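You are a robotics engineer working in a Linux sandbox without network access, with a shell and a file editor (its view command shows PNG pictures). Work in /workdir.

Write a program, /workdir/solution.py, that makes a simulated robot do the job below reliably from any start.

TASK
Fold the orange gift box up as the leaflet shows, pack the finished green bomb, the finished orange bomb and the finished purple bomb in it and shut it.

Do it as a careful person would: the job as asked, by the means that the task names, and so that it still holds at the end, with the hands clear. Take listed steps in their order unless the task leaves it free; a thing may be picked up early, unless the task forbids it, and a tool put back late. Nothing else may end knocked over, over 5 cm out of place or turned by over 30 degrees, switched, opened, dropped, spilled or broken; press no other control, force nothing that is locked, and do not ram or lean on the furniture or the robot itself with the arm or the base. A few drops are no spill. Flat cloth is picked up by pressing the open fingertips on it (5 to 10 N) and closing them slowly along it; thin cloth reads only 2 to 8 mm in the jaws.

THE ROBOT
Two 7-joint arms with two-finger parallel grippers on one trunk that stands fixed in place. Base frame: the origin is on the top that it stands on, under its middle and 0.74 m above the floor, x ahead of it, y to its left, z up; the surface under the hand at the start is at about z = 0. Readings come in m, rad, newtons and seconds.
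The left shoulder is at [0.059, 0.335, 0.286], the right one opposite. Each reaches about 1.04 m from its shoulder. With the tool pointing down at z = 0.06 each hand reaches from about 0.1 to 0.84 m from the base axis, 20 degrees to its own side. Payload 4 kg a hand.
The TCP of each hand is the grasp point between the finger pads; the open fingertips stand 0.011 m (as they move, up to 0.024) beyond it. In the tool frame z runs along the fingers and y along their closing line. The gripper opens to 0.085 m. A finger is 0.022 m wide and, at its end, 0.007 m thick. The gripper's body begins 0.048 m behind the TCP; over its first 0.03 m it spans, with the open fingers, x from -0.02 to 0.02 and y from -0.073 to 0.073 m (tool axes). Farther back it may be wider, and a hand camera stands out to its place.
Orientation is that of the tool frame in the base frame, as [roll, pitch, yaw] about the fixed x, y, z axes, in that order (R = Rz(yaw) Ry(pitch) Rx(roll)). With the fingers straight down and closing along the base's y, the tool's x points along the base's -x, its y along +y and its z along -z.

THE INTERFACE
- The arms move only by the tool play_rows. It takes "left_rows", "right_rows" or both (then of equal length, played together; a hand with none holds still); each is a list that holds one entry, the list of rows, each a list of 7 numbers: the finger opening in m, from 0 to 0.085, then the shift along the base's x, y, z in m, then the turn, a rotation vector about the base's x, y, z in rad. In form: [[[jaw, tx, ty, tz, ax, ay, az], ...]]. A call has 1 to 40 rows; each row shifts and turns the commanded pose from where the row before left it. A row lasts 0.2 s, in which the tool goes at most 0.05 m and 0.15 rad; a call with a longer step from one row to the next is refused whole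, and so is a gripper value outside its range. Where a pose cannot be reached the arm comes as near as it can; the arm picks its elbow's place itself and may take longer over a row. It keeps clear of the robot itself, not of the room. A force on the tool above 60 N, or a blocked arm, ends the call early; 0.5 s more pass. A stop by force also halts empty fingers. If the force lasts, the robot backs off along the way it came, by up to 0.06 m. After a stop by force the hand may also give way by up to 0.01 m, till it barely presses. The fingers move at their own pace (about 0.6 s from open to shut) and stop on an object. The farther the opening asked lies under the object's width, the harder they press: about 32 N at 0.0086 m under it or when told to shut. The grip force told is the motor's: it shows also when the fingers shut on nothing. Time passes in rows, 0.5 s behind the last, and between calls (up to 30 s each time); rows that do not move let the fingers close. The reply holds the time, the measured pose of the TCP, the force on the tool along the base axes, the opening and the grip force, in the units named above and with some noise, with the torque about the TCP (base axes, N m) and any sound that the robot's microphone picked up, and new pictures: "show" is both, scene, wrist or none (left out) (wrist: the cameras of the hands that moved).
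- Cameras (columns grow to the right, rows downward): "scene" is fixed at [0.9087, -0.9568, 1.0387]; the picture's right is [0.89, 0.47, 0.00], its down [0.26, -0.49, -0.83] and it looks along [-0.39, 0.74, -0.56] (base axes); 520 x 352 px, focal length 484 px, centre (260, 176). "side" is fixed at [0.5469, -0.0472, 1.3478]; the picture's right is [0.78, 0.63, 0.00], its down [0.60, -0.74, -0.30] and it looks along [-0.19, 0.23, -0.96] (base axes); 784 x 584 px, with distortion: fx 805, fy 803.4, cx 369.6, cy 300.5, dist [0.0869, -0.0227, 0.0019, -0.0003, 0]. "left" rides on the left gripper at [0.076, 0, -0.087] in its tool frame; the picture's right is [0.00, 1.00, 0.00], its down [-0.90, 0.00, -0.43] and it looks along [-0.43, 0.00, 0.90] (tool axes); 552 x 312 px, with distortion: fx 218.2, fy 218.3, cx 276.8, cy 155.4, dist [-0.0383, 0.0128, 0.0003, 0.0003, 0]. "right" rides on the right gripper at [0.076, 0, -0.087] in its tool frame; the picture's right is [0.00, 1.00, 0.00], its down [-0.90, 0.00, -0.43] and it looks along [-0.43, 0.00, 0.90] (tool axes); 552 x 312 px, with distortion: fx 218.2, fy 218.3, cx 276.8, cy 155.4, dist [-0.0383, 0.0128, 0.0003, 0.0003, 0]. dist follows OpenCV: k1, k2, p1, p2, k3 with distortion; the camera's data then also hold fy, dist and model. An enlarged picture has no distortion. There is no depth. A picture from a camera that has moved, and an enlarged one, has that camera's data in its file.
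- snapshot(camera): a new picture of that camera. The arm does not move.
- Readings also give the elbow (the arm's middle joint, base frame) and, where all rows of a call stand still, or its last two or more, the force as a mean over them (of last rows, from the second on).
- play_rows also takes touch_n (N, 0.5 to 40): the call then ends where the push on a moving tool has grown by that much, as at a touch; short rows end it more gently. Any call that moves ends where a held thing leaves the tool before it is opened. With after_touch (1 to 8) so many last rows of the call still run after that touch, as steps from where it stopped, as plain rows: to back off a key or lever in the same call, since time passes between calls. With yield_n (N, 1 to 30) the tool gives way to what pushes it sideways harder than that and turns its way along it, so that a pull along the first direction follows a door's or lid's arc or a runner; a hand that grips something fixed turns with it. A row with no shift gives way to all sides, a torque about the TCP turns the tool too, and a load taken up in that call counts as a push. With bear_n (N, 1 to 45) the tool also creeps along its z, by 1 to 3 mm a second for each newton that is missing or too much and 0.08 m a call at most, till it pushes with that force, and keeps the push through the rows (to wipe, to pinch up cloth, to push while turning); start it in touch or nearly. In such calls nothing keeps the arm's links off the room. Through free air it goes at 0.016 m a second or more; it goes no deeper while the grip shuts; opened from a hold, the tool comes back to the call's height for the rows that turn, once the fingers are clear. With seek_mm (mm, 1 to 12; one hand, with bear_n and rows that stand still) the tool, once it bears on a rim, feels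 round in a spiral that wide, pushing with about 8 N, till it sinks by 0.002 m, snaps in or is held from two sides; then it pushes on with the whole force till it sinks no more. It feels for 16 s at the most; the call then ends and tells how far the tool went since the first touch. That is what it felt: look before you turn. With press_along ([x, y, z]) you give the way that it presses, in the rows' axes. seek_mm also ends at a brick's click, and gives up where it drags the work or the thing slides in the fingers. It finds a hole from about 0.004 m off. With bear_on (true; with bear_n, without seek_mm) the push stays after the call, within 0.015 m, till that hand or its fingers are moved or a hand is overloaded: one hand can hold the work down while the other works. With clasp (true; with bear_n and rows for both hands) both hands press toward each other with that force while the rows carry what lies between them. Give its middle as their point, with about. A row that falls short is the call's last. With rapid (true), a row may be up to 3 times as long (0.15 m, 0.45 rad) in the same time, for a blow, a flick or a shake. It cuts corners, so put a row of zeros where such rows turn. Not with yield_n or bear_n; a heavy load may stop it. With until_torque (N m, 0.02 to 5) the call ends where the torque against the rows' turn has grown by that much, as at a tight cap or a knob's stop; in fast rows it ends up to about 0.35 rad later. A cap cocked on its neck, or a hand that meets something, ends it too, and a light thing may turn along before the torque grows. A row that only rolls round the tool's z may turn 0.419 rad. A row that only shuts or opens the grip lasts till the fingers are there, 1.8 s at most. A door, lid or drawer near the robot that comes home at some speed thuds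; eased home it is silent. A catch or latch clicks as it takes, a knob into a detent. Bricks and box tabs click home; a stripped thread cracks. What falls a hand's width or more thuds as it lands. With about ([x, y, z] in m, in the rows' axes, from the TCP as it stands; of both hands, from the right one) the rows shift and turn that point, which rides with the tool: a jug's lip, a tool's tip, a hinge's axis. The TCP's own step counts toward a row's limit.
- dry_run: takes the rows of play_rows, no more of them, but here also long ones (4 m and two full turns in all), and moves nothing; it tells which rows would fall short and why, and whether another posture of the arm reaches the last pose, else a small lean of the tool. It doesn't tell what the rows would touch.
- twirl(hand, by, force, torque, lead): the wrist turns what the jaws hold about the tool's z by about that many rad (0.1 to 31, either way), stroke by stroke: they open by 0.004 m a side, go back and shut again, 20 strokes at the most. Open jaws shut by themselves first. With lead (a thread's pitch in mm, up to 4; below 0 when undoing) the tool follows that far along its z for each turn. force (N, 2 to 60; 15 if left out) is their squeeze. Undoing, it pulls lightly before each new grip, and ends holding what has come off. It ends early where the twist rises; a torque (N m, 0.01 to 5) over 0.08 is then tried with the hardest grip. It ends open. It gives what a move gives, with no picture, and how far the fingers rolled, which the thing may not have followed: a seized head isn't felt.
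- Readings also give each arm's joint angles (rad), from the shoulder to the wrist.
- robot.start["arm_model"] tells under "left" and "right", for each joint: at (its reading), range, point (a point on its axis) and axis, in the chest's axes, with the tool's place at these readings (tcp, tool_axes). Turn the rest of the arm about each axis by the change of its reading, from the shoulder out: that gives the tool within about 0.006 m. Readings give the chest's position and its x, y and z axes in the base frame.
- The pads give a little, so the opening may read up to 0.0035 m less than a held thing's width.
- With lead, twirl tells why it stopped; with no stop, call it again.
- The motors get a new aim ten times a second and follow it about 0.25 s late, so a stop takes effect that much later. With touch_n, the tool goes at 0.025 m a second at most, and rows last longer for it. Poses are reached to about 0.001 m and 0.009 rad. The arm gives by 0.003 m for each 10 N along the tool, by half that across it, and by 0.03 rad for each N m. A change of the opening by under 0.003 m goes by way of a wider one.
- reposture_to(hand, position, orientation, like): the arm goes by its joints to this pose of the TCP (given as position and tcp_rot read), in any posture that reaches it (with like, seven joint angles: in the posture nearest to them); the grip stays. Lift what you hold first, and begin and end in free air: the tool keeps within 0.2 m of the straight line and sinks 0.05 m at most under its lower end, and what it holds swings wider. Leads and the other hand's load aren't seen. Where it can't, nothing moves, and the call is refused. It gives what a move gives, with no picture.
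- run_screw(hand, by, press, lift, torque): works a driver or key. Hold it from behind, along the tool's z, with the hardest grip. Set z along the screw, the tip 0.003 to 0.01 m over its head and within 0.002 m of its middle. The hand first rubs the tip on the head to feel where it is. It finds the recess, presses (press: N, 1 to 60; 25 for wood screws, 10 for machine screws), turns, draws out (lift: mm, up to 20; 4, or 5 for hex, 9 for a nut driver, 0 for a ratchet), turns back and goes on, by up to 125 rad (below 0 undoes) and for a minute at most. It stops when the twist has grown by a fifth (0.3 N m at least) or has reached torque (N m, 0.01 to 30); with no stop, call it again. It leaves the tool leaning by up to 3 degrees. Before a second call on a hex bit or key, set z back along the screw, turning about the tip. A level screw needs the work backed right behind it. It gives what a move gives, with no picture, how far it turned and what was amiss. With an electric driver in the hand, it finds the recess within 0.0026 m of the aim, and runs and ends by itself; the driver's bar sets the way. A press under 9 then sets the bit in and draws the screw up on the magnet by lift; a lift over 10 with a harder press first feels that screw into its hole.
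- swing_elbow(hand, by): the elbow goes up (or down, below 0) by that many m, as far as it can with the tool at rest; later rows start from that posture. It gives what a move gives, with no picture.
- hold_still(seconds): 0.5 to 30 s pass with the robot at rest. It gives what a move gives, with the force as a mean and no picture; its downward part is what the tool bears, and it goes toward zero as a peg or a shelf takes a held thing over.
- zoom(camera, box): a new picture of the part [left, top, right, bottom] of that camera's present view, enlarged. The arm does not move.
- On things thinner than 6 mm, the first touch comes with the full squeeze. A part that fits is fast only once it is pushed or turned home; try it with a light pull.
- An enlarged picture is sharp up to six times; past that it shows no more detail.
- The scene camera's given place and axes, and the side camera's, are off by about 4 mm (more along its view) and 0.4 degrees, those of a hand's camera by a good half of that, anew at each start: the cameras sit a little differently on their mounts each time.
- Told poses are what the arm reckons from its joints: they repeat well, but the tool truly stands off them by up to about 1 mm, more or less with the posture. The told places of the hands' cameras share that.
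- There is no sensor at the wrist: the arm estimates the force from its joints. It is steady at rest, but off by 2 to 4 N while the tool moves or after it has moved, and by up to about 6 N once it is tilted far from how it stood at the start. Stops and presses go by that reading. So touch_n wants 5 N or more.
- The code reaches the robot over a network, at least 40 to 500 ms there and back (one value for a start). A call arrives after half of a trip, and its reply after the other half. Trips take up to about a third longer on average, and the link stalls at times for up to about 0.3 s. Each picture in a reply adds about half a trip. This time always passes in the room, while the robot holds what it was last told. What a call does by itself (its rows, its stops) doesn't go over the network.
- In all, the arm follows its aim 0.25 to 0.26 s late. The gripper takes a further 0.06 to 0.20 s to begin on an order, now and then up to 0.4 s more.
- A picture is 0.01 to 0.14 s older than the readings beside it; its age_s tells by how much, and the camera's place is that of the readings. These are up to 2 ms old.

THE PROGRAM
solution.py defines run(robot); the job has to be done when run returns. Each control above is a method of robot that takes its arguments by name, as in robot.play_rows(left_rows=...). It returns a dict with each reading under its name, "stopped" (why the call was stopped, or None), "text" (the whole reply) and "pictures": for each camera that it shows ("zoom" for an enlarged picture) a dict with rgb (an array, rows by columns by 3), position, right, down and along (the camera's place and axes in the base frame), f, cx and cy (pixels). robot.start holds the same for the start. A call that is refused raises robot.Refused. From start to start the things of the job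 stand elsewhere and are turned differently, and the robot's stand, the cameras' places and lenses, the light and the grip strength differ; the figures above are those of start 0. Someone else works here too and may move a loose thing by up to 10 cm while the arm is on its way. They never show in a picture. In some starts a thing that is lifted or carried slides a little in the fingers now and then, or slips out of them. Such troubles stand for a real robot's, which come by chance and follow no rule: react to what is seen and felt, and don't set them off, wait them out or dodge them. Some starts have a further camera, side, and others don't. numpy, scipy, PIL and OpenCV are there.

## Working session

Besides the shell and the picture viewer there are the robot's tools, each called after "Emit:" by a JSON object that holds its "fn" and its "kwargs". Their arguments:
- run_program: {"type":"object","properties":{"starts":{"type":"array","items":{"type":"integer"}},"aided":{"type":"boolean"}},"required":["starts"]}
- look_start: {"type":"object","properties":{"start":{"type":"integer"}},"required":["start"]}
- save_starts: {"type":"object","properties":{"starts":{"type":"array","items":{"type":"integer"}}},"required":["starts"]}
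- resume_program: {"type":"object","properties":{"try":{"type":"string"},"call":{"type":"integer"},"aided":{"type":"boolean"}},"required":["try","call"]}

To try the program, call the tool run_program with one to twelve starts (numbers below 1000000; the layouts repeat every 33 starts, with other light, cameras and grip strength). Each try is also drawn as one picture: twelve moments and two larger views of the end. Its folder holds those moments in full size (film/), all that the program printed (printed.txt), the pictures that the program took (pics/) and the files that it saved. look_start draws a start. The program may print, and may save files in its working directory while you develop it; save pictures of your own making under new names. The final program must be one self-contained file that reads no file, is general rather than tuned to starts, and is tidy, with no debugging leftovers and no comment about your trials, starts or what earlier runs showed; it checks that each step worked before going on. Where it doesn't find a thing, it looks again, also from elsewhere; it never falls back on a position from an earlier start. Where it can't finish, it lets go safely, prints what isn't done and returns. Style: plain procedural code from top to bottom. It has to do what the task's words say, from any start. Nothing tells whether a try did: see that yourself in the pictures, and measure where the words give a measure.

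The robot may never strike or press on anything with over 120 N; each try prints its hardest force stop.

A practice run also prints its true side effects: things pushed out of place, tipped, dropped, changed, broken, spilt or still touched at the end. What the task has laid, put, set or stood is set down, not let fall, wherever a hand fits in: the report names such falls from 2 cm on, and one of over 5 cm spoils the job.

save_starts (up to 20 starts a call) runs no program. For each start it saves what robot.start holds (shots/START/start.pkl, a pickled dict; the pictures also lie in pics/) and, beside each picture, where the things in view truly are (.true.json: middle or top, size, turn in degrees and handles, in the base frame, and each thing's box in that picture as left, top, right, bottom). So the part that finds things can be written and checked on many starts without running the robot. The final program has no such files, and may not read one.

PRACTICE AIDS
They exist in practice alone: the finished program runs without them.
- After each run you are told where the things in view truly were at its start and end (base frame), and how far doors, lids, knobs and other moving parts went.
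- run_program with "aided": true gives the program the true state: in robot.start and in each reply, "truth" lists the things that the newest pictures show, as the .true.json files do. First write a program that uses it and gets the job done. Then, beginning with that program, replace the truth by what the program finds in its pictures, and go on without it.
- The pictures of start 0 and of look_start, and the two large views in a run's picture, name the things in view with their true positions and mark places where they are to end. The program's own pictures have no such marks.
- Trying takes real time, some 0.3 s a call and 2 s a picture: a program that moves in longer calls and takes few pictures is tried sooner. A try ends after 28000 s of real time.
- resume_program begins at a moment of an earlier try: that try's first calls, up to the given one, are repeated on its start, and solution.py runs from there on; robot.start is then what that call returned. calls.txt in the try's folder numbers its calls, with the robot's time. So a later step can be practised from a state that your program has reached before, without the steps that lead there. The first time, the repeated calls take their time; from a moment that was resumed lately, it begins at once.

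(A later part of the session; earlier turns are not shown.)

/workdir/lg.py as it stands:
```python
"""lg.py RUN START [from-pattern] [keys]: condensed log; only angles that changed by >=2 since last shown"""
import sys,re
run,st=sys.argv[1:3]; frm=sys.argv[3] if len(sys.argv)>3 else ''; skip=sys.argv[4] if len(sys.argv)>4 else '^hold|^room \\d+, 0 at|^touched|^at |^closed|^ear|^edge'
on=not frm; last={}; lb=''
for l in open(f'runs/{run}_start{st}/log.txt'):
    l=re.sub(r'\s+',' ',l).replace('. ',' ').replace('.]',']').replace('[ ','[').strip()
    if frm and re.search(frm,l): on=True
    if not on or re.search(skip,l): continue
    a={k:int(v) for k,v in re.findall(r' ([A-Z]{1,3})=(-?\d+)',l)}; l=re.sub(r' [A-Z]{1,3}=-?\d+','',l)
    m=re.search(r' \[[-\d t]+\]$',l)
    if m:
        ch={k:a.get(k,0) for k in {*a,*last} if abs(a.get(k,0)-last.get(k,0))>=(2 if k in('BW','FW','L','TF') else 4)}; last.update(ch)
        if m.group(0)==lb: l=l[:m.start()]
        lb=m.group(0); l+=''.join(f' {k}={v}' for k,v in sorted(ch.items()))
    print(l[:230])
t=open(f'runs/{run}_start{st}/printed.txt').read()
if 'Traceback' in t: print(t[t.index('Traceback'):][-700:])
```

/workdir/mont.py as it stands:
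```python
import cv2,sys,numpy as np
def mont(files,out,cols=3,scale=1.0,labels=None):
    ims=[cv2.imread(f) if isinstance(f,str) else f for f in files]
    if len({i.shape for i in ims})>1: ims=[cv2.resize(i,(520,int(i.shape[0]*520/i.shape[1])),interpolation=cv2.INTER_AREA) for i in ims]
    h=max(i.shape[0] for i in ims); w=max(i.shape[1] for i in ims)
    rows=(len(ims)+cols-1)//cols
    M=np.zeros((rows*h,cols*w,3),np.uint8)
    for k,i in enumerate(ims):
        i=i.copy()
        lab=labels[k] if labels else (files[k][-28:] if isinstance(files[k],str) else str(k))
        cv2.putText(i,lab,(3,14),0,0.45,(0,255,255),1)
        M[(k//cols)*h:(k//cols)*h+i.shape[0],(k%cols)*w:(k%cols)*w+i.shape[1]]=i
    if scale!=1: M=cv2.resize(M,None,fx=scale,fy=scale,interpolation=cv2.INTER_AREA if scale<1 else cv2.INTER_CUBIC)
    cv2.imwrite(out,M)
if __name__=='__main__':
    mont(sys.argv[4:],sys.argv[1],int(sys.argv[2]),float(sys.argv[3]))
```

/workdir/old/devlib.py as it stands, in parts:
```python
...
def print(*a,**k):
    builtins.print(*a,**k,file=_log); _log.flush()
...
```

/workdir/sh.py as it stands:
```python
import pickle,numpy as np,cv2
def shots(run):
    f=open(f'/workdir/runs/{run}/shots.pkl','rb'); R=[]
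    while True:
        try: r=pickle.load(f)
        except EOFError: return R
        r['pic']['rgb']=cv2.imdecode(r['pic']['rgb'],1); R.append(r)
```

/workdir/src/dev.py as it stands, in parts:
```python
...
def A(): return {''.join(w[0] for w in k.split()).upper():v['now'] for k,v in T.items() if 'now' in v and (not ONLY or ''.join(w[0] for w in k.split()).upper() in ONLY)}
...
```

```bash
cd /workdir; python3 lg.py 064 154 '^shut' | head -70; for r in 061_start{100,101,103,106,109,113,114,117,118,122,127,130} 064_start{148,150,163}; do echo $r; python3 lg.py ${r%_start*} ${r#*_start} '^upright' 2>/dev/null| grep -E '^(bent|entry|inside|handed|home|held|clock|shut)' | cut -c1-150; done
```

```text
shut -1 180 [271 -278 60] BW=90 FW=90 L=12 LBE=89 LFE=90 LIW=87 LLW=101 LOW=90 LWT=92 RBE=90 RFE=90 RIW=92 RLW=99 ROW=90 RWT=87 TF=68
entry r [34 10 112] F[2 1 2] g85 [267 -275 62] L=37 TF=112
inside r [34 -9 87] F[0 4 5] g57 [266 -275 60] L=54 TF=114
handed over r [33 -27 85] F[1 3 2] g75 [268 -275 60] L=66 LLW=92 RLW=91 TF=73
home r [34 -30 71] F[1 3 12] g79 [268 -276 60] L=86 TF=58
held r [34 -22 70] F[1 2 13] g61 TF=53
#153 look 0.96 t=1482 err[-0.4 1.1 -0.8]/54/56
== shutting the lid [269 -276 60] L=54 TF=56
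#155 look 0.96 t=1485 err[-0.4 0.8 -0.8]
shut -1 180
entry r [34 6 105] F[-3 -2 2] g85 [262 -272 60] TF=106
inside r [34 -13 88] F[-2 -1 3] g56 [259 -270 59] L=62 TF=100
handed over r [35 -28 84] F[0 3 -1] g75 [263 -271 57] L=69 TF=68
home r [35 -30 71] F[0 5 11] g79 [265 -272 57] L=86 TF=57
held r [35 -21 70] F[-0 6 14] g62 TF=51
#157 look 0.93 t=1530 err[-0.5 1.3 -0.6]/54/56
== shutting the lid [266 -273 57] L=54 TF=56
#159 look 0.95 t=1533 err[-0.6 1.3 -0.6]
shut -1 180
entry r [33 5 104] F[-4 -3 1] g85 [260 -268 58 t1] TF=105
inside r [34 -13 88] F[-3 -4 4] g55 [258 -266 57] L=61 TF=101
handed over r [33 -26 84] F[0 3 -1] g75 [262 -268 56] L=68 TF=69
home r [33 -29 71] F[-1 5 12] g80 [263 -268 56] L=87 TF=56
held r [33 -21 70] F[-1 5 16] g62 [263 -269 56] TF=51
#161 look 0.95 t=1578 err[-0.8 0.6 -0 ]/54/57
== shutting the lid [267 -270 56] L=54 TF=57
#163 look 0.95 t=1581 err[-0.9 0.7 -0 ]
shut -1 180
entry r [34 6 104] F[-1 -2 0] g85 [260 -266 57] TF=105
inside r [34 -13 87] F[-1 -2 3] g56 [258 -264 56] L=62 TF=100
handed over r [34 -25 84] F[0 3 0] g75 [261 -266 55] L=68 TF=68
home r [34 -28 71] F[2 5 13] g80 [263 -266 55] L=86 TF=58
held r [34 -21 70] F[1 4 15] g62 [263 -267 55] TF=51
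#165 look 0.95 t=1626 err[-0.5 1.2 -0.7]/54/56
== shutting the lid [265 -268 55] L=54 TF=56
end
clock 1652.8 {'green': array([64., 7., 29]), 'orange': array([-69., 14., 29]), 'purple': array([-5., 3., 29])}
061_start100
061_start101
bent r [47 -41 101] F[-0 -7 5] g0 [336 -222 75] L=48 TF=114
shut -1 0
entry r [32 10 111] F[-1 -5 3] g85 [334 -221 75] L=45 TF=114
inside r [32 -9 86] F[-1 -3 4] g55 [331 -221 74] L=58
handed over r [32 -25 83] F[-0 -1 5] g76 [336 -222 73] FW=84 L=64 LLW=94 TF=102
home r [32 -29 69] F[-2 0 10] g78 L=91 LLW=89 RLW=90 TF=88
held r [32 -22 68] F[1 -3 10] g60 FW=89
clock 1260.7 {'green': array([61., -8., 29]), 'orange': array([-69., 5., 29]), 'purple': array([-4., -1., 29])}
061_start103
bent l [-46 -44 96] F[0 -8 6] g0 [386 -157 91 t1] L=54 TF=114
shut 1 0
entry l [-33 9 106] F[1 -6 6] g85 [383 -156 93 t1] L=52 TF=114
inside l [-33 -11 80] F[3 -5 3] g55 [382 -156 93] L=68 RLW=90
handed over l [-35 -22 78] F[-3 3 2] g76 [385 -157 94] FW=84 L=70 TF=101
home l [-35 -27 67] F[2 2 13] g79 [387 -157 94] L=91 LLW=92 TF=88
held l [-35 -23 67] F[0 -3 12] g62 [386 -157 94] FW=89
clock 1207.7 {'green': array([65., -5., 29]), 'orange': array([-61., 2., 29]), 'purple': array([3., -1., 29])}
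061_start106
061_start109
bent r [53 -40 101] F[0 -5 3] g0 [277 -223 69] L=47 TF=114
shut -1 180
entry r [38 12 111] F[-2 -4 3] g85 [273 -223 68] L=46 TF=114
inside r [38 -9 87] F[-0 -2 4] g56 [271 -222 67] L=56
handed over r [38 -24 84] F[1 2 2] g78 [275 -223 66] FW=84 L=64 RLW=96 TF=103
home r [38 -28 68] F[-0 1 9] g77 [276 -223 66] L=91 LLW=92 RLW=89 TF=88
held r [38 -22 68] F[0 -1 9] g61 FW=89
clock 1329.2 {'green': array([61., 1., 29]), 'orange': array([-58., 4., 29]), 'purple': array([2., -2., 29])}
061_start113
061_start114
bent r [49 -45 101] F[-1 -6 6] g0 [343 -223 75] L=46 TF=114
shut -1 0
entry r [34 8 111] F[-1 -4 5] g85 [343 -223 73] L=44 TF=114
inside r [35 -12 86] F[-1 -3 3] g54 [341 -223 72] L=58
handed over r [35 -26 84] F[-1 2 6] g75 [345 -224 71] FW=84 L=62 TF=103
home r [35 -31 68] F[-2 -1 8] g77 L=91 LLW=89 RLW=89 TF=88
held r [34 -24 67] F[0 -2 9] g61 [344 -224 72] FW=89
clock 1279.3 {'green': array([62., 3., 29]), 'orange': array([-61., -3., 29]), 'purple': array([2., -2., 29])}
061_start117
bent l [-48 -45 100] F[-1 -3 3] g0 [295 210 112] L=48 TF=114
shut 1 180
entry l [-35 7 111] F[-0 -1 3] g85 [295 211 112] L=43 TF=114
inside l [-35 -14 86] F[-3 -1 2] g55 [294 210 112] L=58
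handed over l [-35 -29 84] F[-1 2 4] g75 [297 210 113] FW=84 L=64 RLW=93 TF=103
home l [-35 -34 68] F[-2 1 6] g77 L=91 LLW=89 RLW=89 TF=88
held l [-36 -24 67] F[1 -2 16] g64 [298 210 113] FW=89
clock 1689.3 {'green': array([67., 2., 29]), 'orange': array([-62., -4., 29]), 'purple': array([2., -4., 29])}
061_start118
bent l [-46 -42 96] F[1 -5 4] g0 [387 -157 91] L=53 TF=114
shut 1 0
entry l [-32 11 106] F[1 -5 2] g85 [382 -157 92] L=50 TF=114
inside l [-32 -9 80] F[1 -4 0] g54 [381 -157 93] L=65
handed over l [-33 -22 79] F[-1 2 4] g75 [383 -158 93] FW=85 L=69 TF=102
home l [-34 -28 67] F[1 1 11] g78 [385 -158 93] L=91 LLW=92 RLW=89 TF=88
held l [-34 -22 67] F[0 -0 12] g62 FW=89
clock 1466.9 {'green': array([62., -1., 29]), 'orange': array([-61., 2., 29]), 'purple': array([-0., -1., 29])}
061_start122
bent l [-51 -43 104] F[2 -5 6] g0 [405 -119 90] L=39 TF=114
shut 1 0
entry l [-37 10 114] F[2 -4 5] g85 [402 -119 91] L=44 TF=114
inside l [-36 -11 88] F[4 -1 3] g54 [400 -119 91] L=60
handed over l [-38 -24 87] F[2 3 6] g75 [405 -119 92] FW=83 L=57 TF=101
home l [-38 -30 69] F[-1 0 4] g77 [405 -120 92] L=91 LLW=89 RLW=89 TF=89
held l [-38 -22 68] F[-0 0 0] g59 [402 -120 92] FW=89
clock 1216.3 {'green': array([63., -0., 29]), 'orange': array([-65., 1., 29]), 'purple': array([-1., 0., 29])}
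061_start127
061_start130
064_start148
bent r [50 -43 103] F[-0 -7 4] g0 [335 -175 73] L=43 TF=114
shut -1 0
entry r [36 10 113] F[-2 -5 3] g85 [333 -175 72] L=43 TF=114
inside r [36 -12 88] F[-2 -5 2] g55 [332 -175 71] BW=91 L=56
handed over r [36 -26 86] F[-1 -0 3] g76 [335 -175 70] FW=84 L=61 LLW=95 TF=103
home r [36 -31 68] F[-1 -3 6] g77 L=91 LLW=89 RLW=89 TF=88
held r [36 -24 67] F[-2 -4 4] g60 FW=89
clock 1171.9 {'green': array([61., 3., 29]), 'orange': array([-67., 1., 29]), 'purple': array([-1., 2., 29])}
064_start150
bent l [-50 -42 101] F[4 -7 5] g0 [315 201 111 t4] L=51 TF=114
shut 1 0
entry l [-38 11 112] F[5 -5 4] g86 [316 201 112 t4] L=50 TF=114
inside l [-37 -11 87] F[8 -7 5] g56 [315 201 112 t3] L=66 RLW=92
handed over l [-38 -22 84] F[1 2 5] g75 [317 202 113] FW=84 L=60 TF=103
home l [-38 -27 68] F[4 2 7] g78 [318 202 113] L=91 LLW=92 TF=88
held l [-38 -22 68] F[2 -1 8] g61 [315 201 112] FW=90
clock 1664.8 {'green': array([68., -2., 29]), 'orange': array([-67., 4., 29]), 'purple': array([-3., -1., 29])}
064_start163
bent r [50 -41 99] F[0 -4 2] g0 [282 -218 70] L=46 TF=114
shut -1 0
entry r [35 10 111] F[3 -2 1] g85 [279 -218 71] L=45 TF=114
inside r [35 -10 87] F[1 -1 5] g56 [276 -218 69] L=55
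handed over r [36 -25 84] F[2 3 5] g76 [279 -218 69] FW=84 L=64 LLW=93 RLW=95 TF=102
home r [35 -30 68] F[0 1 7] g78 L=91 LLW=89 RLW=89 TF=88
held r [35 -23 67] F[1 1 9] g59 [280 -219 68] FW=89
clock 1285.4 {'green': array([66., 1., 29]), 'orange': array([-63., 5., 29]), 'purple': array([-1., -1., 29])}
```

```bash
cd /workdir; ls runs/064_start154/film; cat runs/064_start154/printed.txt; python3 mont.py v/a.png 2 1.0 $(ls runs/064_start154/film/* | tail -4)
```

```text
00_0s.png
01_51s.png
02_93s.png
03_166s.png
04_257s.png
05_391s.png
06_545s.png
07_761s.png
08_997s.png
09_1231s.png
10_1438s.png
11_1654s.png
Trouble in packing the green bomb: the green bomb slipped
Not done: shutting the lid and all that follows it.
```

View /workdir/v/a.png

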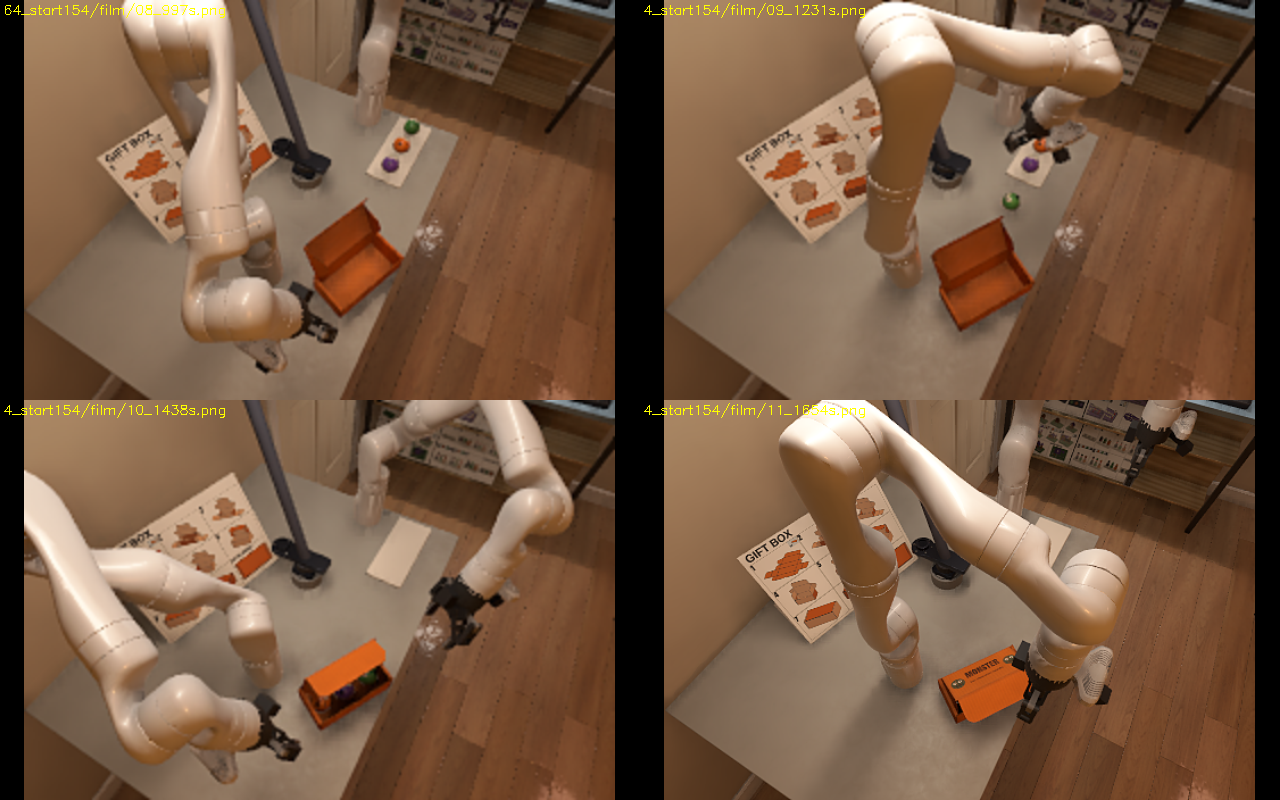

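```bash
cd /workdir; cat > off.py <<'EOF'
from sh import *
from scipy.spatial.transform import Rotation as Rt
np.set_printoptions(precision=1,suppress=True,linewidth=200)
import sys
R=shots(sys.argv[1]); base={}
for i,r in enumerate(R):
    h=r['hand']; L=r['last']; A=Rt.from_euler('xyz',L[h+'_tcp_rot']).as_matrix()
    d=1000*(np.array(r['pic']['position'])-L[h+'_position']-A@[0.076,0,-0.087])
    if 20<i<75: print(i,h[0],d,'%.0f'%L['clock'],end=' | ' if i%3 else '\n')
EOF
python3 off.py 064_start154; cat src/d_fold.py
```

```text
21 r [-0.6  0.3  0.3] 176
22 l [ 0.2  0.3 -1. ] 186 | 23 r [-0.7  0.3  0.3] 186 | 24 l [ 0.2  0.2 -0.9] 194
25 l [ 0.   0.3 -0.7] 261 | 26 r [ 0.5  0.7 -0.6] 261 | 27 l [ 0.   0.4 -1. ] 265
28 r [-0.3  0.9  0.3] 265 | 29 l [ 0.1  0.3 -0.8] 272 | 30 l [ 0.2  0.1 -0.7] 318
31 r [-0.3  0.6  0.8] 318 | 32 l [ 0.2  0.2 -0.7] 321 | 33 r [0.5 0.7 0.6] 321
34 r [-0.5  0.5  0.4] 331 | 35 l [ 0.4 -0.1 -0.6] 378 | 36 r [-0.5  0.2  0.4] 378
37 l [ 0.3  0.3 -1.1] 401 | 38 r [-0.5 -0.1 -0.2] 401 | 39 l [ 0.1  0.4 -1.2] 408
40 r [-0.3  0.6  0.4] 408 | 41 l [ 0.1  0.5 -1.2] 418 | 42 l [ 0.3 -0.2 -0.7] 465
43 r [-0.5  0.7 -0. ] 465 | 44 l [ 0.3 -0.1 -0.7] 468 | 45 r [-0.7  0.3  0.4] 468
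46 l [ 0.2 -0.1 -0.7] 478 | 47 l [ 0.3  0.1 -0.6] 523 | 48 r [0.2 0.5 0.1] 523
49 l [ 0.2  0.3 -0.9] 526 | 50 r [-0.4  0.4  0.1] 526 | 51 l [ 0.1  0.3 -1. ] 535
52 l [ 0.2  0.3 -0.7] 566 | 53 r [0.6 0.6 0.2] 566 | 54 l [ 0.2  0.5 -0.7] 568
55 r [-0.1  0.5 -0.1] 568 | 56 l [ 0.2  0.6 -0.9] 578 | 57 l [ 0.4 -0.  -0.8] 622
58 r [0.  0.1 0.5] 622 | 59 l [ 0.4  0.9 -1.3] 648 | 60 r [-0.9 -0.7  0.1] 648
61 l [ 0.1  0.1 -0.8] 654 | 62 r [-0.1  0.7  0.4] 654 | 63 r [-0.3  0.6  0.4] 664
64 l [-0.1 -0.  -1.3] 708 | 65 r [-0.4  0.4  0.4] 708 | 66 l [ 0.2  0.3 -0.9] 710
67 r [-0.7  0.4  0.3] 710 | 68 r [-0.4  0.6  0.1] 720 | 69 l [ 0.2 -0.  -0.5] 771
70 r [-0.4  0.4  0.5] 771 | 71 l [ 0.4  0.3 -0.6] 774 | 72 r [-0.5  0.5  0.2] 774
73 r [-0.8  0.3  0.4] 785 | 74 l [ 0.3  0.1 -1.4] 812 | 

# ---------------------------------------------------------------- folding
# In these steps `side` is the side of the box that the working hand comes from; the other hand holds the box.

def lift_edge(hand, edge, length, squeeze):
    """Crease a flat flap by pressing a fingertip against its end and raising it, first a little and then far.

    edge(r, z) is the pose with the finger's side r from the crease and z over the table."""
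    move(hand, [edge(length + 8, 100), edge(length + 8, 30), edge(length + 8, 10)])
    level = np.clip(tip(hand)[2], -2.5, 2) if touch(hand, edge(length + 8, -6)) else -3
    dbg('touched', hand)
    r, path = length - squeeze, []
    for top, rest in ((14, 4), (46, 16)):
        arc = [edge(r * cos(a), level + r * sin(a)) for a in range(2, top + 1, 2)]
        path += [(edge(length + 6, level - 1.5), 2), (edge(r, level - 1.5), 5), (edge(r, level + 1), 2)] + arc + [(arc[-1], 8)]
        path += arc[-2:rest // 2 - 2:-1] + [(edge(length + 8, level + r * sin(rest)), 6), edge(length + 8, level + 3)]
    move(hand, path)
    dbg('lifted', hand)


def front_edge(side, camera, r, z):
    """The finger against the front wall's end, with the hand's camera to the front (1) or to the back (-1)."""
    return at(side, 40, -51 - r, z, -90 * camera, fwd=1.5, x=-11 * camera)


def hold_back_wall(side):
    hand, pose = arm(-side), at(-side, -30, 100, 0, yaw=0, lean=30)
    hold_down(hand, pose, [shifted(pose, dz=100)])


def crease_front_wall(side, camera, squeeze):
    edge = partial(front_edge, side, camera)
    lift_edge(arm(side), edge, 68, squeeze)
    move(arm(side), [edge(76, 100), ready(side)])


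def crease_back_wall(side, camera):
    """Curl the floor up by the front wall while the back wall is held down."""
    def curl(floor):
        wall, overlap = 18 + 1.25 * floor, np.interp(floor, [0, 20], [16, 22])
        return edge(102 * cos(floor) - 102 + 66 * cos(wall), max(102 * sin(floor) + 68 * sin(wall) - overlap, 4))

    edge = partial(front_edge, side, camera)
    path = [curl(a) for a in range(0, 58, 3)]
    move(arm(side), [edge(80, 100), edge(80, 20), edge(76, 4)] + path + [(path[-1], 5)] + path[:6:-2] + [edge(75, 100), ready(side)])


def hold_side_flap(side, X, lean, swung):
    """Press the other hand's side flap down, X off the middle; the hand leans outward and is swung toward the front."""
    axes = turn(z=side * swung) @ at(-side, 0, 0, 0, 0, lean)[1]
    pose = world_pose(to_world([-side * X, 0, 0]), axes, 72)
    hold_down(arm(-side), pose, [shifted(pose, dz=130)], 42)


def behind_wall(wing, camera, X, Y, Z, back=0):
    """The finger behind the back wall on the side `wing`, with the hand's camera inward (1) or outward (-1)."""
    return at(wing, X, Y, Z, 90 + 90 * camera, 10, -back, y=-7 * camera)


def stand_back_wall(side, wing, camera):
    """Swing the back wall and the lid up by the root of a wing of the lid."""
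    def push(a):
        return pose(110, 51 + 164 * cos(a), 160 * sin(a) - 24) if a <= 80 else pose(110, 52 + 136 * cos(a), 2 + 136 * sin(a))

    pose = partial(behind_wall, wing, camera)
    travel({arm(side): pose(115, 222, 190)})
    move(arm(side), [pose(115, 222, 190), pose(110, 226, 130), pose(110, 226, 16)]
         + [push(a) for a in range(14, 123, 4)] + [push(a) for a in range(114, 49, -8)] + [pose(112, 222, 110)])
    dbg('stood', arm(side))


def fold_back_wall(side, wing, camera, top):
    """Fold the back wall far over, so that it springs back to upright."""
    def push(a):
        return pose(50, 52 + 52 * cos(a), 2 + 52 * sin(a), np.interp(a, [110, 150], [20, 10]))

    hand, pose = arm(side), partial(behind_wall, wing, camera)
    under = [pose(60, 215, 30), pose(50, 150, 35, 5), pose(50, 100, 45, 15)]
    travel({hand: pose(112, 222, 110)})
    move(hand, [pose(112, 222, 110), pose(112, 222, 30), under[0]]
         + [(stop, 5) for stop in under[1:] + [push(90)]] + [push(a) for a in [*range(95, 131, 5), *np.linspace(132, top, 10)]])
    wait(22)
    dbg('held', hand)
    move(hand, [push(a) for a in np.arange(top - 3, 89, -6)] + under[:0:-1] + [pose(60, 170, 130), pose(60, 170, 260)])
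    travel({hand: ready(side)})


def fold_front_wall(side, camera, top):
    """Fold the front wall far over. Where the wall faces the trunk, the hand works on its far half, with the camera to the back."""
    def pose(Y, Z, fwd=0):
        return at(side, 30 if camera > 0 else -55, Y, Z, -90 * camera, fwd=fwd, x=-11 * camera)

    def push(a):
        along, height = (52 * cos(a), 2 + 52 * sin(a)) if a > 90 else (65 * cos(a), max(68 * sin(a) - 16, 4))
        return pose(-52 - along, height, np.interp(a, [40, 90, 150], [0, 0, 12] if camera > 0 else [0, 12, 27]))

    hand = arm(side)
    move(hand, [pose(-132, 130), pose(-132, 40), pose(-132, 4)] + [push(a) for a in [*range(12, 139, 6), *np.linspace(140, top, 7)]])
    wait(22)
    dbg('held', hand)
    move(hand, [push(a) for a in np.arange(top, 60, -12)] + [pose(-100 if camera > 0 else -120, 130), ready(side)])


def hold_floor(side, X=20, gap=66, lean=0):
    """Reach into the box from the front with the other hand and press its floor down, X off the middle."""
    pose = at(-side, X, 3, 0, lean=lean, fwd=16, gap=gap)
    hold_down(arm(-side), pose, [at(-side, X + 20, -80, 170, fwd=16, gap=gap), backed(pose, 100)], 42)


def fold_ear(side, end, top):
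    """Sweep the ear of the back (end 1) or front (end -1) wall into the box and press it over.

    The fingertip pushes near the ear's foot, so that the wall is not tipped, and the hand lies low to pass the lid's wing."""
    def pose(X, Y, a=0):
        fwd = np.interp(a, [20, 110], [-5, 22] if end > 0 else [5, 0])
        yaw = np.interp(a, [100, 150], [-90, -110]) if end > 0 else -90
        return at(side, X, end * Y, np.interp(a, [60, 110], [13, 15]), yaw, np.interp(a, [60, 110], [55, 50]), fwd)

    def push(a):
        along, off = np.interp(a, [0, 30, 80, 150], [36, 36, 32, 36]), 11 * abs(cos(a)) + 4.5 * abs(sin(a)) + 1.25
        return pose(104 + along * cos(a) + off * sin(a), 51 - along * sin(a) + off * cos(a), a)

    hand = arm(side)
    move(hand, [pose(178, 20), pose(175, 104), pose(137, 104), (pose(137, 75), 2)] + [push(a) for a in np.linspace(0, top, 15)])
    wait(6)
    dbg('ear', hand)
    move(hand, [push(a) for a in np.linspace(top - 15, 80, 5)] + [pose(178, 20, 60)])


def fold_ears(side, tops):
    """Fold the ears of one side; tops maps an ear's end to the angle that it is pressed over to."""
    hand, beside = arm(side), at(side, 190, -10, 110, lean=50, fwd=10)
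    move(hand, [beside])
    for end, top in tops.items():
        fold_ear(side, end, top)
    move(hand, [beside, ready(side)])


def square_front_wall(side):
    """Push the front wall in until its ears stand on the floor."""
    def pose(X, Y, Z):
        return at(side, X, Y, Z, lean=50, fwd=12)

    move(arm(side), [pose(170, -70, 110), pose(135, -95, 50), pose(92, -85, 50), (pose(92, -61, 50), 6), (pose(92, -61, 50), 5),
                     (pose(92, -85, 50), 5), pose(170, -85, 110), ready(side)])


def square_back_wall(side, to):
    """Set the back wall to this angle by pinching the lid's wing."""
    def pose(back, Z, gap):
        return at(side, 132 + 0.27 * (Z - 124), 51 + Z * cos(back) - (Z - 68) * sin(angle('lid')), Z, yaw=0, lean=15, fwd=to - 90, gap=gap)

    now = min(max(angle('back') + 5, 65), to)
    move(arm(side), [at(side, 190, 10, 220, yaw=0, lean=15, gap=85), pose(now, 200, 85), pose(now, 124, 85), (pose(to, 124, 0), 12),
                     (pose(to, 124, 0), 6), (pose(to, 124, 30), 8), pose(to, 200, 40), at(side, 190, 10, 220, yaw=0, lean=15), ready(side)])


def crease_side(side, squeeze):
    def edge(r, z):
        return at(side, 107 + r, -22, z, 180, lean=-1.5, x=11)

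    lift_edge(arm(side), edge, 141.5, squeeze)
    move(arm(side), [edge(155, 130), ready(side)])


def roll_side(side, sprung):
    """Stand a creased side flap up (or catch one that has sprung out again) and roll its inner wall over the ears."""
    def rolling(roll, out=0, up=0):
        """The inner finger bears on the inner wall; from 90 degrees on the outer one backs the outer wall."""
        d = np.interp(roll, [0, 90, 150, 180], [42, 44, 44, 35])
        X = 107 - 5.9 * sin(roll / 2) - d * sin(roll) + 1.25 * cos(roll)
        Z = 69.75 + 5.9 * cos(roll / 2) + d * cos(roll) + 1.25 * sin(roll)
        lean = np.interp(roll, [0, 30, 80, 145, 165], [0, 0, 28, 8, 0])
        corner = np.interp(roll + lean, [0, 45, 70, 90, 110], [13, 11, 7, 4, 0])
        gap = np.interp(roll, [0, 40, 80], [0, 70, 76]) if roll <= 80 else (108.5 + np.interp(roll, [80, 120], [10, 0]) - X) / cos(lean)
        return at(side, X + out, -10, Z + up, lean=lean, gap=gap, y=gap / 2 + corner)

    hand, S.clicked = arm(side), False
    if sprung:
        move(hand, [rolling(90, 70, 90), rolling(90, 70, 3), (rolling(90, 0, 5), 10)])
    else:
        move(hand, [at(side, 270, -10, 130), at(side, 270, -10, 10)]
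             + [at(side, 107 + 137 * cos(a), -10, max(137 * sin(a) - 22, 6), y=13) for a in range(8, 89, 4)])
        dbg('edge', hand)
        move(hand, [rolling(a) for a in range(10, 81, 10)])
    for rolls in (range(90, 121, 10), range(130, 151, 5), range(155, 166, 5)):
        move(hand, [rolling(a) for a in rolls])
    dbg('rolled', hand)


def straddle_side(side):
    move(arm(side), [at(side, 104, -10, 130, gap=40), at(side, 100, -10, 33, gap=40)])


def seat_tab(side):
    """Pinch a rolled side wall, ever lower, and draw it down until its tab clicks into the slot; then press its top."""
    hand = arm(side)
    for Z in (33, 23, 14):
        move(hand, [(at(side, 104, -10, Z, gap=14), 3), (at(side, 104, -10, Z), 8)])
        move(hand, [(at(side, 104, -10, Z - 9), 5)])
        dbg('down', hand)
        if S.clicked and S.rehearsal is None:
            break
    move(hand, [(at(side, 104, -10, Z - 9, gap=20), 3), at(side, 104, -10, 86, gap=20), (at(side, 102, -10, 82), 3), (at(side, 102, -10, 66), 8)])
    dbg('pressed', hand)
    move(hand, [(at(side, 102, -10, 86), 2), at(side, 104, -10, 110), at(side, 150, -50, 160), ready(side)])


def fold_wing(side, top):
    """Sweep a wing of the lid forward and press it over, so that it stays turned inward."""
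    def pose(X, Y):
        return at(side, X, Y, 112, lean=52, fwd=10)

    def push(a):
        along, off = 47, 11 * abs(cos(a)) + 4.5 * abs(sin(a)) + 1.25
        return pose(96.3 + along * cos(a) + off * sin(a), 51 - along * sin(a) + off * cos(a))

    hand = arm(side)
    move(hand, [pose(200, 0), pose(195, 95), pose(150, 95)] + [push(a) for a in np.linspace(-20, top, 16)])
    wait(5)
    move(hand, [push(a) for a in np.arange(top - 13, 70, -13)] + [pose(200, -10), ready(side)])


def crease_tuck(side, back=58, forward=35):
    """Pinch the tuck and bend it forward while the lid goes back."""
    def grip(share, gap=0., s=14):
        lid, a = -back * share, forward * share
        axes = turn(z=S.box[2]) @ turn(x=a) @ turn(y=side * 15) @ pointing_down(0 if side > 0 else 180)
        return world_pose(to_world([side * 42, 51 - 98.9 * sin(lid) - s * sin(a), 69.45 + 98.9 * cos(lid) + s * cos(a)]), axes, gap)

    hand, aside = arm(side), at(side, 200, -10, 270, yaw=0, lean=15)
    move(hand, [aside, grip(0, 50, 85), grip(0, 50), (grip(0), 5)])
    move(hand, [grip(share) for share in np.linspace(0.05, 1, 20)])
    wait(12)
    dbg('bent', hand)
    move(hand, [grip(share) for share in np.linspace(0.95, 0.5, 8)] + [(grip(0.5, 50), 4), grip(0.5, 50, 85), aside, ready(side)])
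```

```bash
cd /workdir; cat > off.py <<'EOF'
from sh import *
from scipy.spatial.transform import Rotation as Rt
import sys
def tl(gap): return 24 - np.sqrt(57 ** 2 - 5 ** 2) + np.sqrt(57 ** 2 - (gap / 2 - 5) ** 2)
for run in sys.argv[1:]:
  R=shots(run); out={'left':[],'right':[]}
  for i,r in enumerate(R):
    h=r['hand']; L=r['last']; A=Rt.from_euler('xyz',L[h+'_tcp_rot']).as_matrix()
    z=1000*L[h+'_position'][2]+A[2,2]*tl(1000*L[h+'_finger_gap'])
    for z0 in (230,380):
        if abs(z-z0)<9: out[h].append('%.0f%s'%(z-z0,'^' if z0==380 else ''))
  print(run); [print(' ',h,' '.join(v)) for h,v in out.items()]
EOF
python3 off.py 064_start154 061_start103 061_start122
```

```text
064_start154
  left 0^ 0^ -0^ 0^ -0^ 0^ 1 -0 -0 -0 0 0 1 1 1 1 1 -1 -1^ 0 0 -1 -1 -0 1 1 1 -0 0 0 -0 -0^ 0 0 -0 -1 0 -1 -0^ -0 0 -0 -1^ -0 -2 0^ 1 0^ 0^ -0^ 0^ 1 -0^ -1^ -2^ -3^ -2 -2^ -3^ -1^ -1^ 1 -2^ -0 -1^ 0 0^ 0 0 0 0 1 1 0 1 1 1
  right -0^ 0^ -0^ 0^ -0^ 1^ 0 1 0 0 0 0 0 0 -1 -0 -0 0 0 0^ 1 -1 -1 1 0 0 -0 -0 0^ 0 0 -1 -1 -0 -0 -0 -0 -1 -0^ -0 -1 0^ 0 0 0 -0^ 0 -0^ -0^ 0^ -1^ -0 -1^ -0^ 1^ 1^ 1 -0^ 1^ -1^ -1^ -0 0^ 1 1^ 2 1^ 2 2 2 0 0 1 0 1 1 0
061_start103
  left 0^ 1^ 0^ 0^ 1^ 1^ 1 -2 -2 -3 -3 -3 -3 -5^ -5 -2 -3 -3 -2 -4^ -3 -7 -6 -6 -1 -1 -1 -1 -1 -1 -0 -0 -5 -5 -5 -5 -4 -5^ -5 -4 -5 -5 -4 -4 -6^ -5 -7^ -7 -7^ -6 -7^ -6 -6 -7 -5
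  right -0^ 0^ -0^ -0^ 0^ 0^ 0 1 1 1 1 0 0 -1 -0^ -1 -0 -1 -1 -1 -1^ -1 -1 -1 -1 0 1 1 1 0 0 0 -1 -1 -1 -1 -1 -0 -1 -2^ -1 -1 -1 -0 -1^ -1 -0^ 0 0^ -0 0^ -0 0 0 1
061_start122
  left -1^ -1^ -1^ -1^ -1^ -1^ -0^ -0 0 -0 -0 0 -1 -1 0 -1^ -1 -0 -1 -2^ -2 -1 -2^ -1 -1 -2 -2 -1 -1 -1 -0 -1 -0 -0 0 0 1 0 -0 0 0 0 1 -1 -0 0 -0 0 0^ -1^ -0 0 0 -0 1^ 0 1^ 1 2^ 3 2 2 1
  right -0^ 1^ 0^ -0^ -0^ 1^ 1^ 1 -2 -2 -1 -1 -1 -1 -2^ -1 -1 -2^ -1 -1 -0 -0^ -0 -6 -6 -4 -4 -3 -4 -3 -3 -5 -4 -4 -1 -1 -1 0 0 0 0 0 -1 -1 -1 0^ -0^ 0 0 -1 0^ 1 1^ 1 0^ 0 1 1 1
```

```bash
cd /workdir; for s in 146 157; do echo "=== $s"; python3 lg.py 064 $s '' '^closed|^touched|^lifted' | head -90 | cut -c1-200; done
```

```text
=== 146
#8 survey 0.94 t=29 err[-1.2 0.2 -0.4] [([-0.1, 0.3, -5.3, 1.5, 2.7, 2.1]), ([2.7, -1.3, -2.9, -1.4, 2.7, -2.5])]
green [391 201 37.5] 0.59
purple [507 64 37.5] 0.62
orange [448 131 37.5] 0.66
room -27, 10 at [262.5 -174 55 ] [204 -101 58]
pushed to [239.7 -161.3 42.1] r [140 214 131] F[0 -1 2] g0 [252 -146 48]
#10 look 0.98 t=64 err[-0.3 -0.6 0 ]
pushed to [245.5 -129.2 55.9] l [228 -65 130] F[0 -1 -1] g0 [243 -133 55]
#12 look 0.97 t=84 err[-0.4 0.5 -0.1]
pushed to [221.7 -109.9 66.1] l [188 -67 130] F[0 -1 -0] g0 [223 -112 63]
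#14 look 0.96 t=103 err[-1.4 0.6 -0.4]
pushed to [261.4 -179.1 51.3] r [141 214 131] F[-1 -1 1] g0 [258 -176 52]
#16 look 0.96 t=126 err[0.3 -0 -0.1]
#18 look 0.96 t=133 err[0.3 -0.1 -0.2]
front crease -1 1
hold l [-28 98 7] F[4 5 36] g0 [258 -177 52]
#19 look 0.92 t=140 err[-0.1 -2.2 -0.3]
#21 look 0.95 t=174 err[0 0.6 -0.2]/20
== creasing the front wall FW=20
room -5, 10 at [257.5 -177 55 ]
#23 look 0.96 t=181 err[-0.2 0.7 -0.3]
hold l [-27 100 7] F[6 5 36] g0
#24 look 0.95 t=188 err[-0.6 -0.9 -0.3]
#26 look 0.91 t=205 err[0.2 0.4 -0.2]/33/16/16
== creasing the back wall [256 -176 52 t16] BW=16 FW=33
room 1, 12 at [250 -209 49]
#28 look 0.93 t=214 err[0.2 0.4 -0.2]
back wall (215, 38, -45) -1 [1, -1]
hold l [217 6 7] F[-1 3 40] g80 [259 -179 51] BW=8
#29 look 0.91 t=222 err[-1 -1.5 0.3]/0
stood r [113 227 111] F[0 -1 1] g0 [260 -179 51] L=-3
held r [50 9 21] F[1 -0 1] g0
#31 look 0.87 t=289 err[-1.5 1.8 0.1]/11/-3 E++=0/0 E-+=0/1
== standing the back wall up [256 -180 51 t9] BW=11
room 10, 20 at [237.5 -200 45 ]
#33 look 0.88 t=299 err[-1.3 1.6 0.1]
back wall (215, 38, -45) -1 [1, -1]
hold l [215 4 8] F[-3 3 42] g78 [257 -183 51] BW=9
#34 look 0.88 t=307 err[-1.1 -0.6 -0.1]
stood r [113 228 111] F[0 -0 0] g0 [258 -183 51] TF=-2
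held r [50 9 20] F[0 -1 1] g0 [257 -183 51]
#36 look 0.86 t=374 err[-1.8 2.1 0.2]/11/-3 E++=0/0 E-+=1/1
== standing the back wall up [254 -182 50 t9] BW=11
room 10, 20 at [237.5 -200 45 ]
#38 look 0.88 t=384 err[-1.6 1.7 0.2]
back wall (215, 38, -45) -1 [1, -1]
hold l [217 4 8] F[0 3 44] g79 [254 -184 50] BW=9
#39 look 0.89 t=392 err[-0.6 -1 0.1]
stood r [112 229 112] F[-0 0 1] g0 [256 -184 50]
held r [50 9 19] F[0 -1 1] g0 [256 -183 50]
#41 look 0.88 t=460 err[-1.9 2.1 -0.2]/10/-3 E++=-0/0 E-+=1/1
== standing the back wall up [255 -183 50 t8]
room 10, 20 at [237.5 -200 45 ]
#43 look 0.88 t=470 err[-1.9 1.9 -0.2]
back wall (215, 38, -45) -1 [1, -1]
hold l [217 4 7] F[-1 4 41] g79 [256 -185 49] FW=31
#44 look 0.87 t=478 err[-1.1 -0.7 0.6]
stood r [113 229 112] F[0 -1 1] g0 [257 -185 50]
held r [50 9 17] F[-0 -1 1] g0 [257 -184 49]
#46 look 0.88 t=546 err[-1.3 1.8 0.1]/11/-3 E++=-0/0 E-+=0/1
== standing the back wall up [253 -185 49 t9] BW=11
end
clock 569.6 {'green': array([382., 147., 38]), 'orange': array([368., 58., 38]), 'purple': array([354., -31., 38])}
=== 157
#8 survey 0.96 t=31 err[-0.4 -1.3 -0.1] [([0.3, 2.3, -2.6, -0.9, 0.2, -1.4]), ([0.1, 0.3, -2.6, 2.3, -0.3, -1.2])]
green [414 87 37.5] 0.63
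purple [374 262 37.5] 0.67
orange [395 172 37.5] 0.70
room -42, 9 at [250 -203 52] [168 -54 68]
pushed to [148.3 -33.7 80.2] r [227 -63 131] F[2 -2 -0] g0 [144 -34 79]
#10 look 0.96 t=63 err[-0.1 -1.2 0.2]
pushed to [157.6 38.4 98.5] l [-164 -84 129] F[-2 2 4] g0 [164 31 94]
#12 look 0.98 t=88 err[0.2 -0.9 0.3]
pushed to [170.6 -26.2 79.7] r [165 -84 131] F[-1 -1 1] g0 [175 -16 84]
#14 look 0.97 t=112 err[-0.1 -0.2 -0.1]
pushed to [189.4 -144.5 84.9] r [164 84 132] F[-2 0 0] g0 [184 -106 84]
#16 look 0.97 t=138 err[-1 -0.8 -0.2]
pushed to [174.7 -169.9 81.3] r [261 30 131] F[-1 -0 -2] g0 [180 -147 82]
#18 look 0.95 t=163 err[-0.8 -0.3 0.2]
pushed to [221.5 -191.3 61.6] r [188 67 131] F[-0 -1 1] g0 [219 -184 61]
#20 look 0.97 t=189 err[0.6 -0.5 -0.3]
pushed to [241.6 -203.7 49.6] l [189 65 130] F[-1 -1 1] g0 [238 -204 49]
#22 look 0.97 t=210 err[0.3 -0.8 0.5]
#24 look 0.96 t=217 err[0.1 -1.1 0.5]
front crease -1 1
hold l [-26 98 7] F[2 2 35] g0 [238 -205 49]
#25 look 0.93 t=224 err[-0.8 -2.1 0.5]
#27 look 0.95 t=259 err[-0.7 -0.9 -0.2]/20
== creasing the front wall [238 -203 50] FW=20
room -2, 9 at [250 -208 52.5]
#29 look 0.96 t=267 err[-0.6 -1.1 -0.2]
hold l [-27 101 7] F[4 6 36] g0 [237 -205 50]
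#30 look 0.95 t=274 err[-0.6 -0.2 -0.2]
#32 look 0.93 t=292 err[0.1 -0.3 -0.2]/29/7/7
== creasing the back wall [237 -205 50 t7] BW=7 FW=29
room -2, 4 at [250 -226 48]
#34 look 0.93 t=300 err[0.2 -0.2 -0.2]
hold l [-26 100 7] F[4 5 34] g0
#35 look 0.91 t=307 err[-0.8 -1.1 -0.3]/7
#37 look 0.91 t=325 err[0.2 -0.4 -0.2]/29/7/7
== creasing the back wall
room -2, 4 at [250 -226 48]
#39 look 0.95 t=332 err[0.1 -0.5 -0.2]
hold l [-26 99 7] F[4 7 35] g0
#40 look 0.91 t=340 err[-0.9 -1.4 -0.3]/7
#42 look 0.92 t=358 err[-0.9 -1 -0.2]/30/8/8
== creasing the back wall [238 -205 50 t8]
room -2, 4 at [250 -226 48]
#44 look 0.93 t=365 err[-0.9 -0.9 -0.2]
hold l [-27 100 7] F[3 7 36] g0
#45 look 0.94 t=372 err[-1.7 -1.4 -0.3]/8
#47 look 0.94 t=390 err[-0.5 -0.2 -0.2]/30/8/8
== creasing the back wall [238 -206 50 t8]
end
clock 409.9 {'green': array([338., 54., 38]), 'orange': array([393., 125., 38]), 'purple': array([447., 197., 38])}
```

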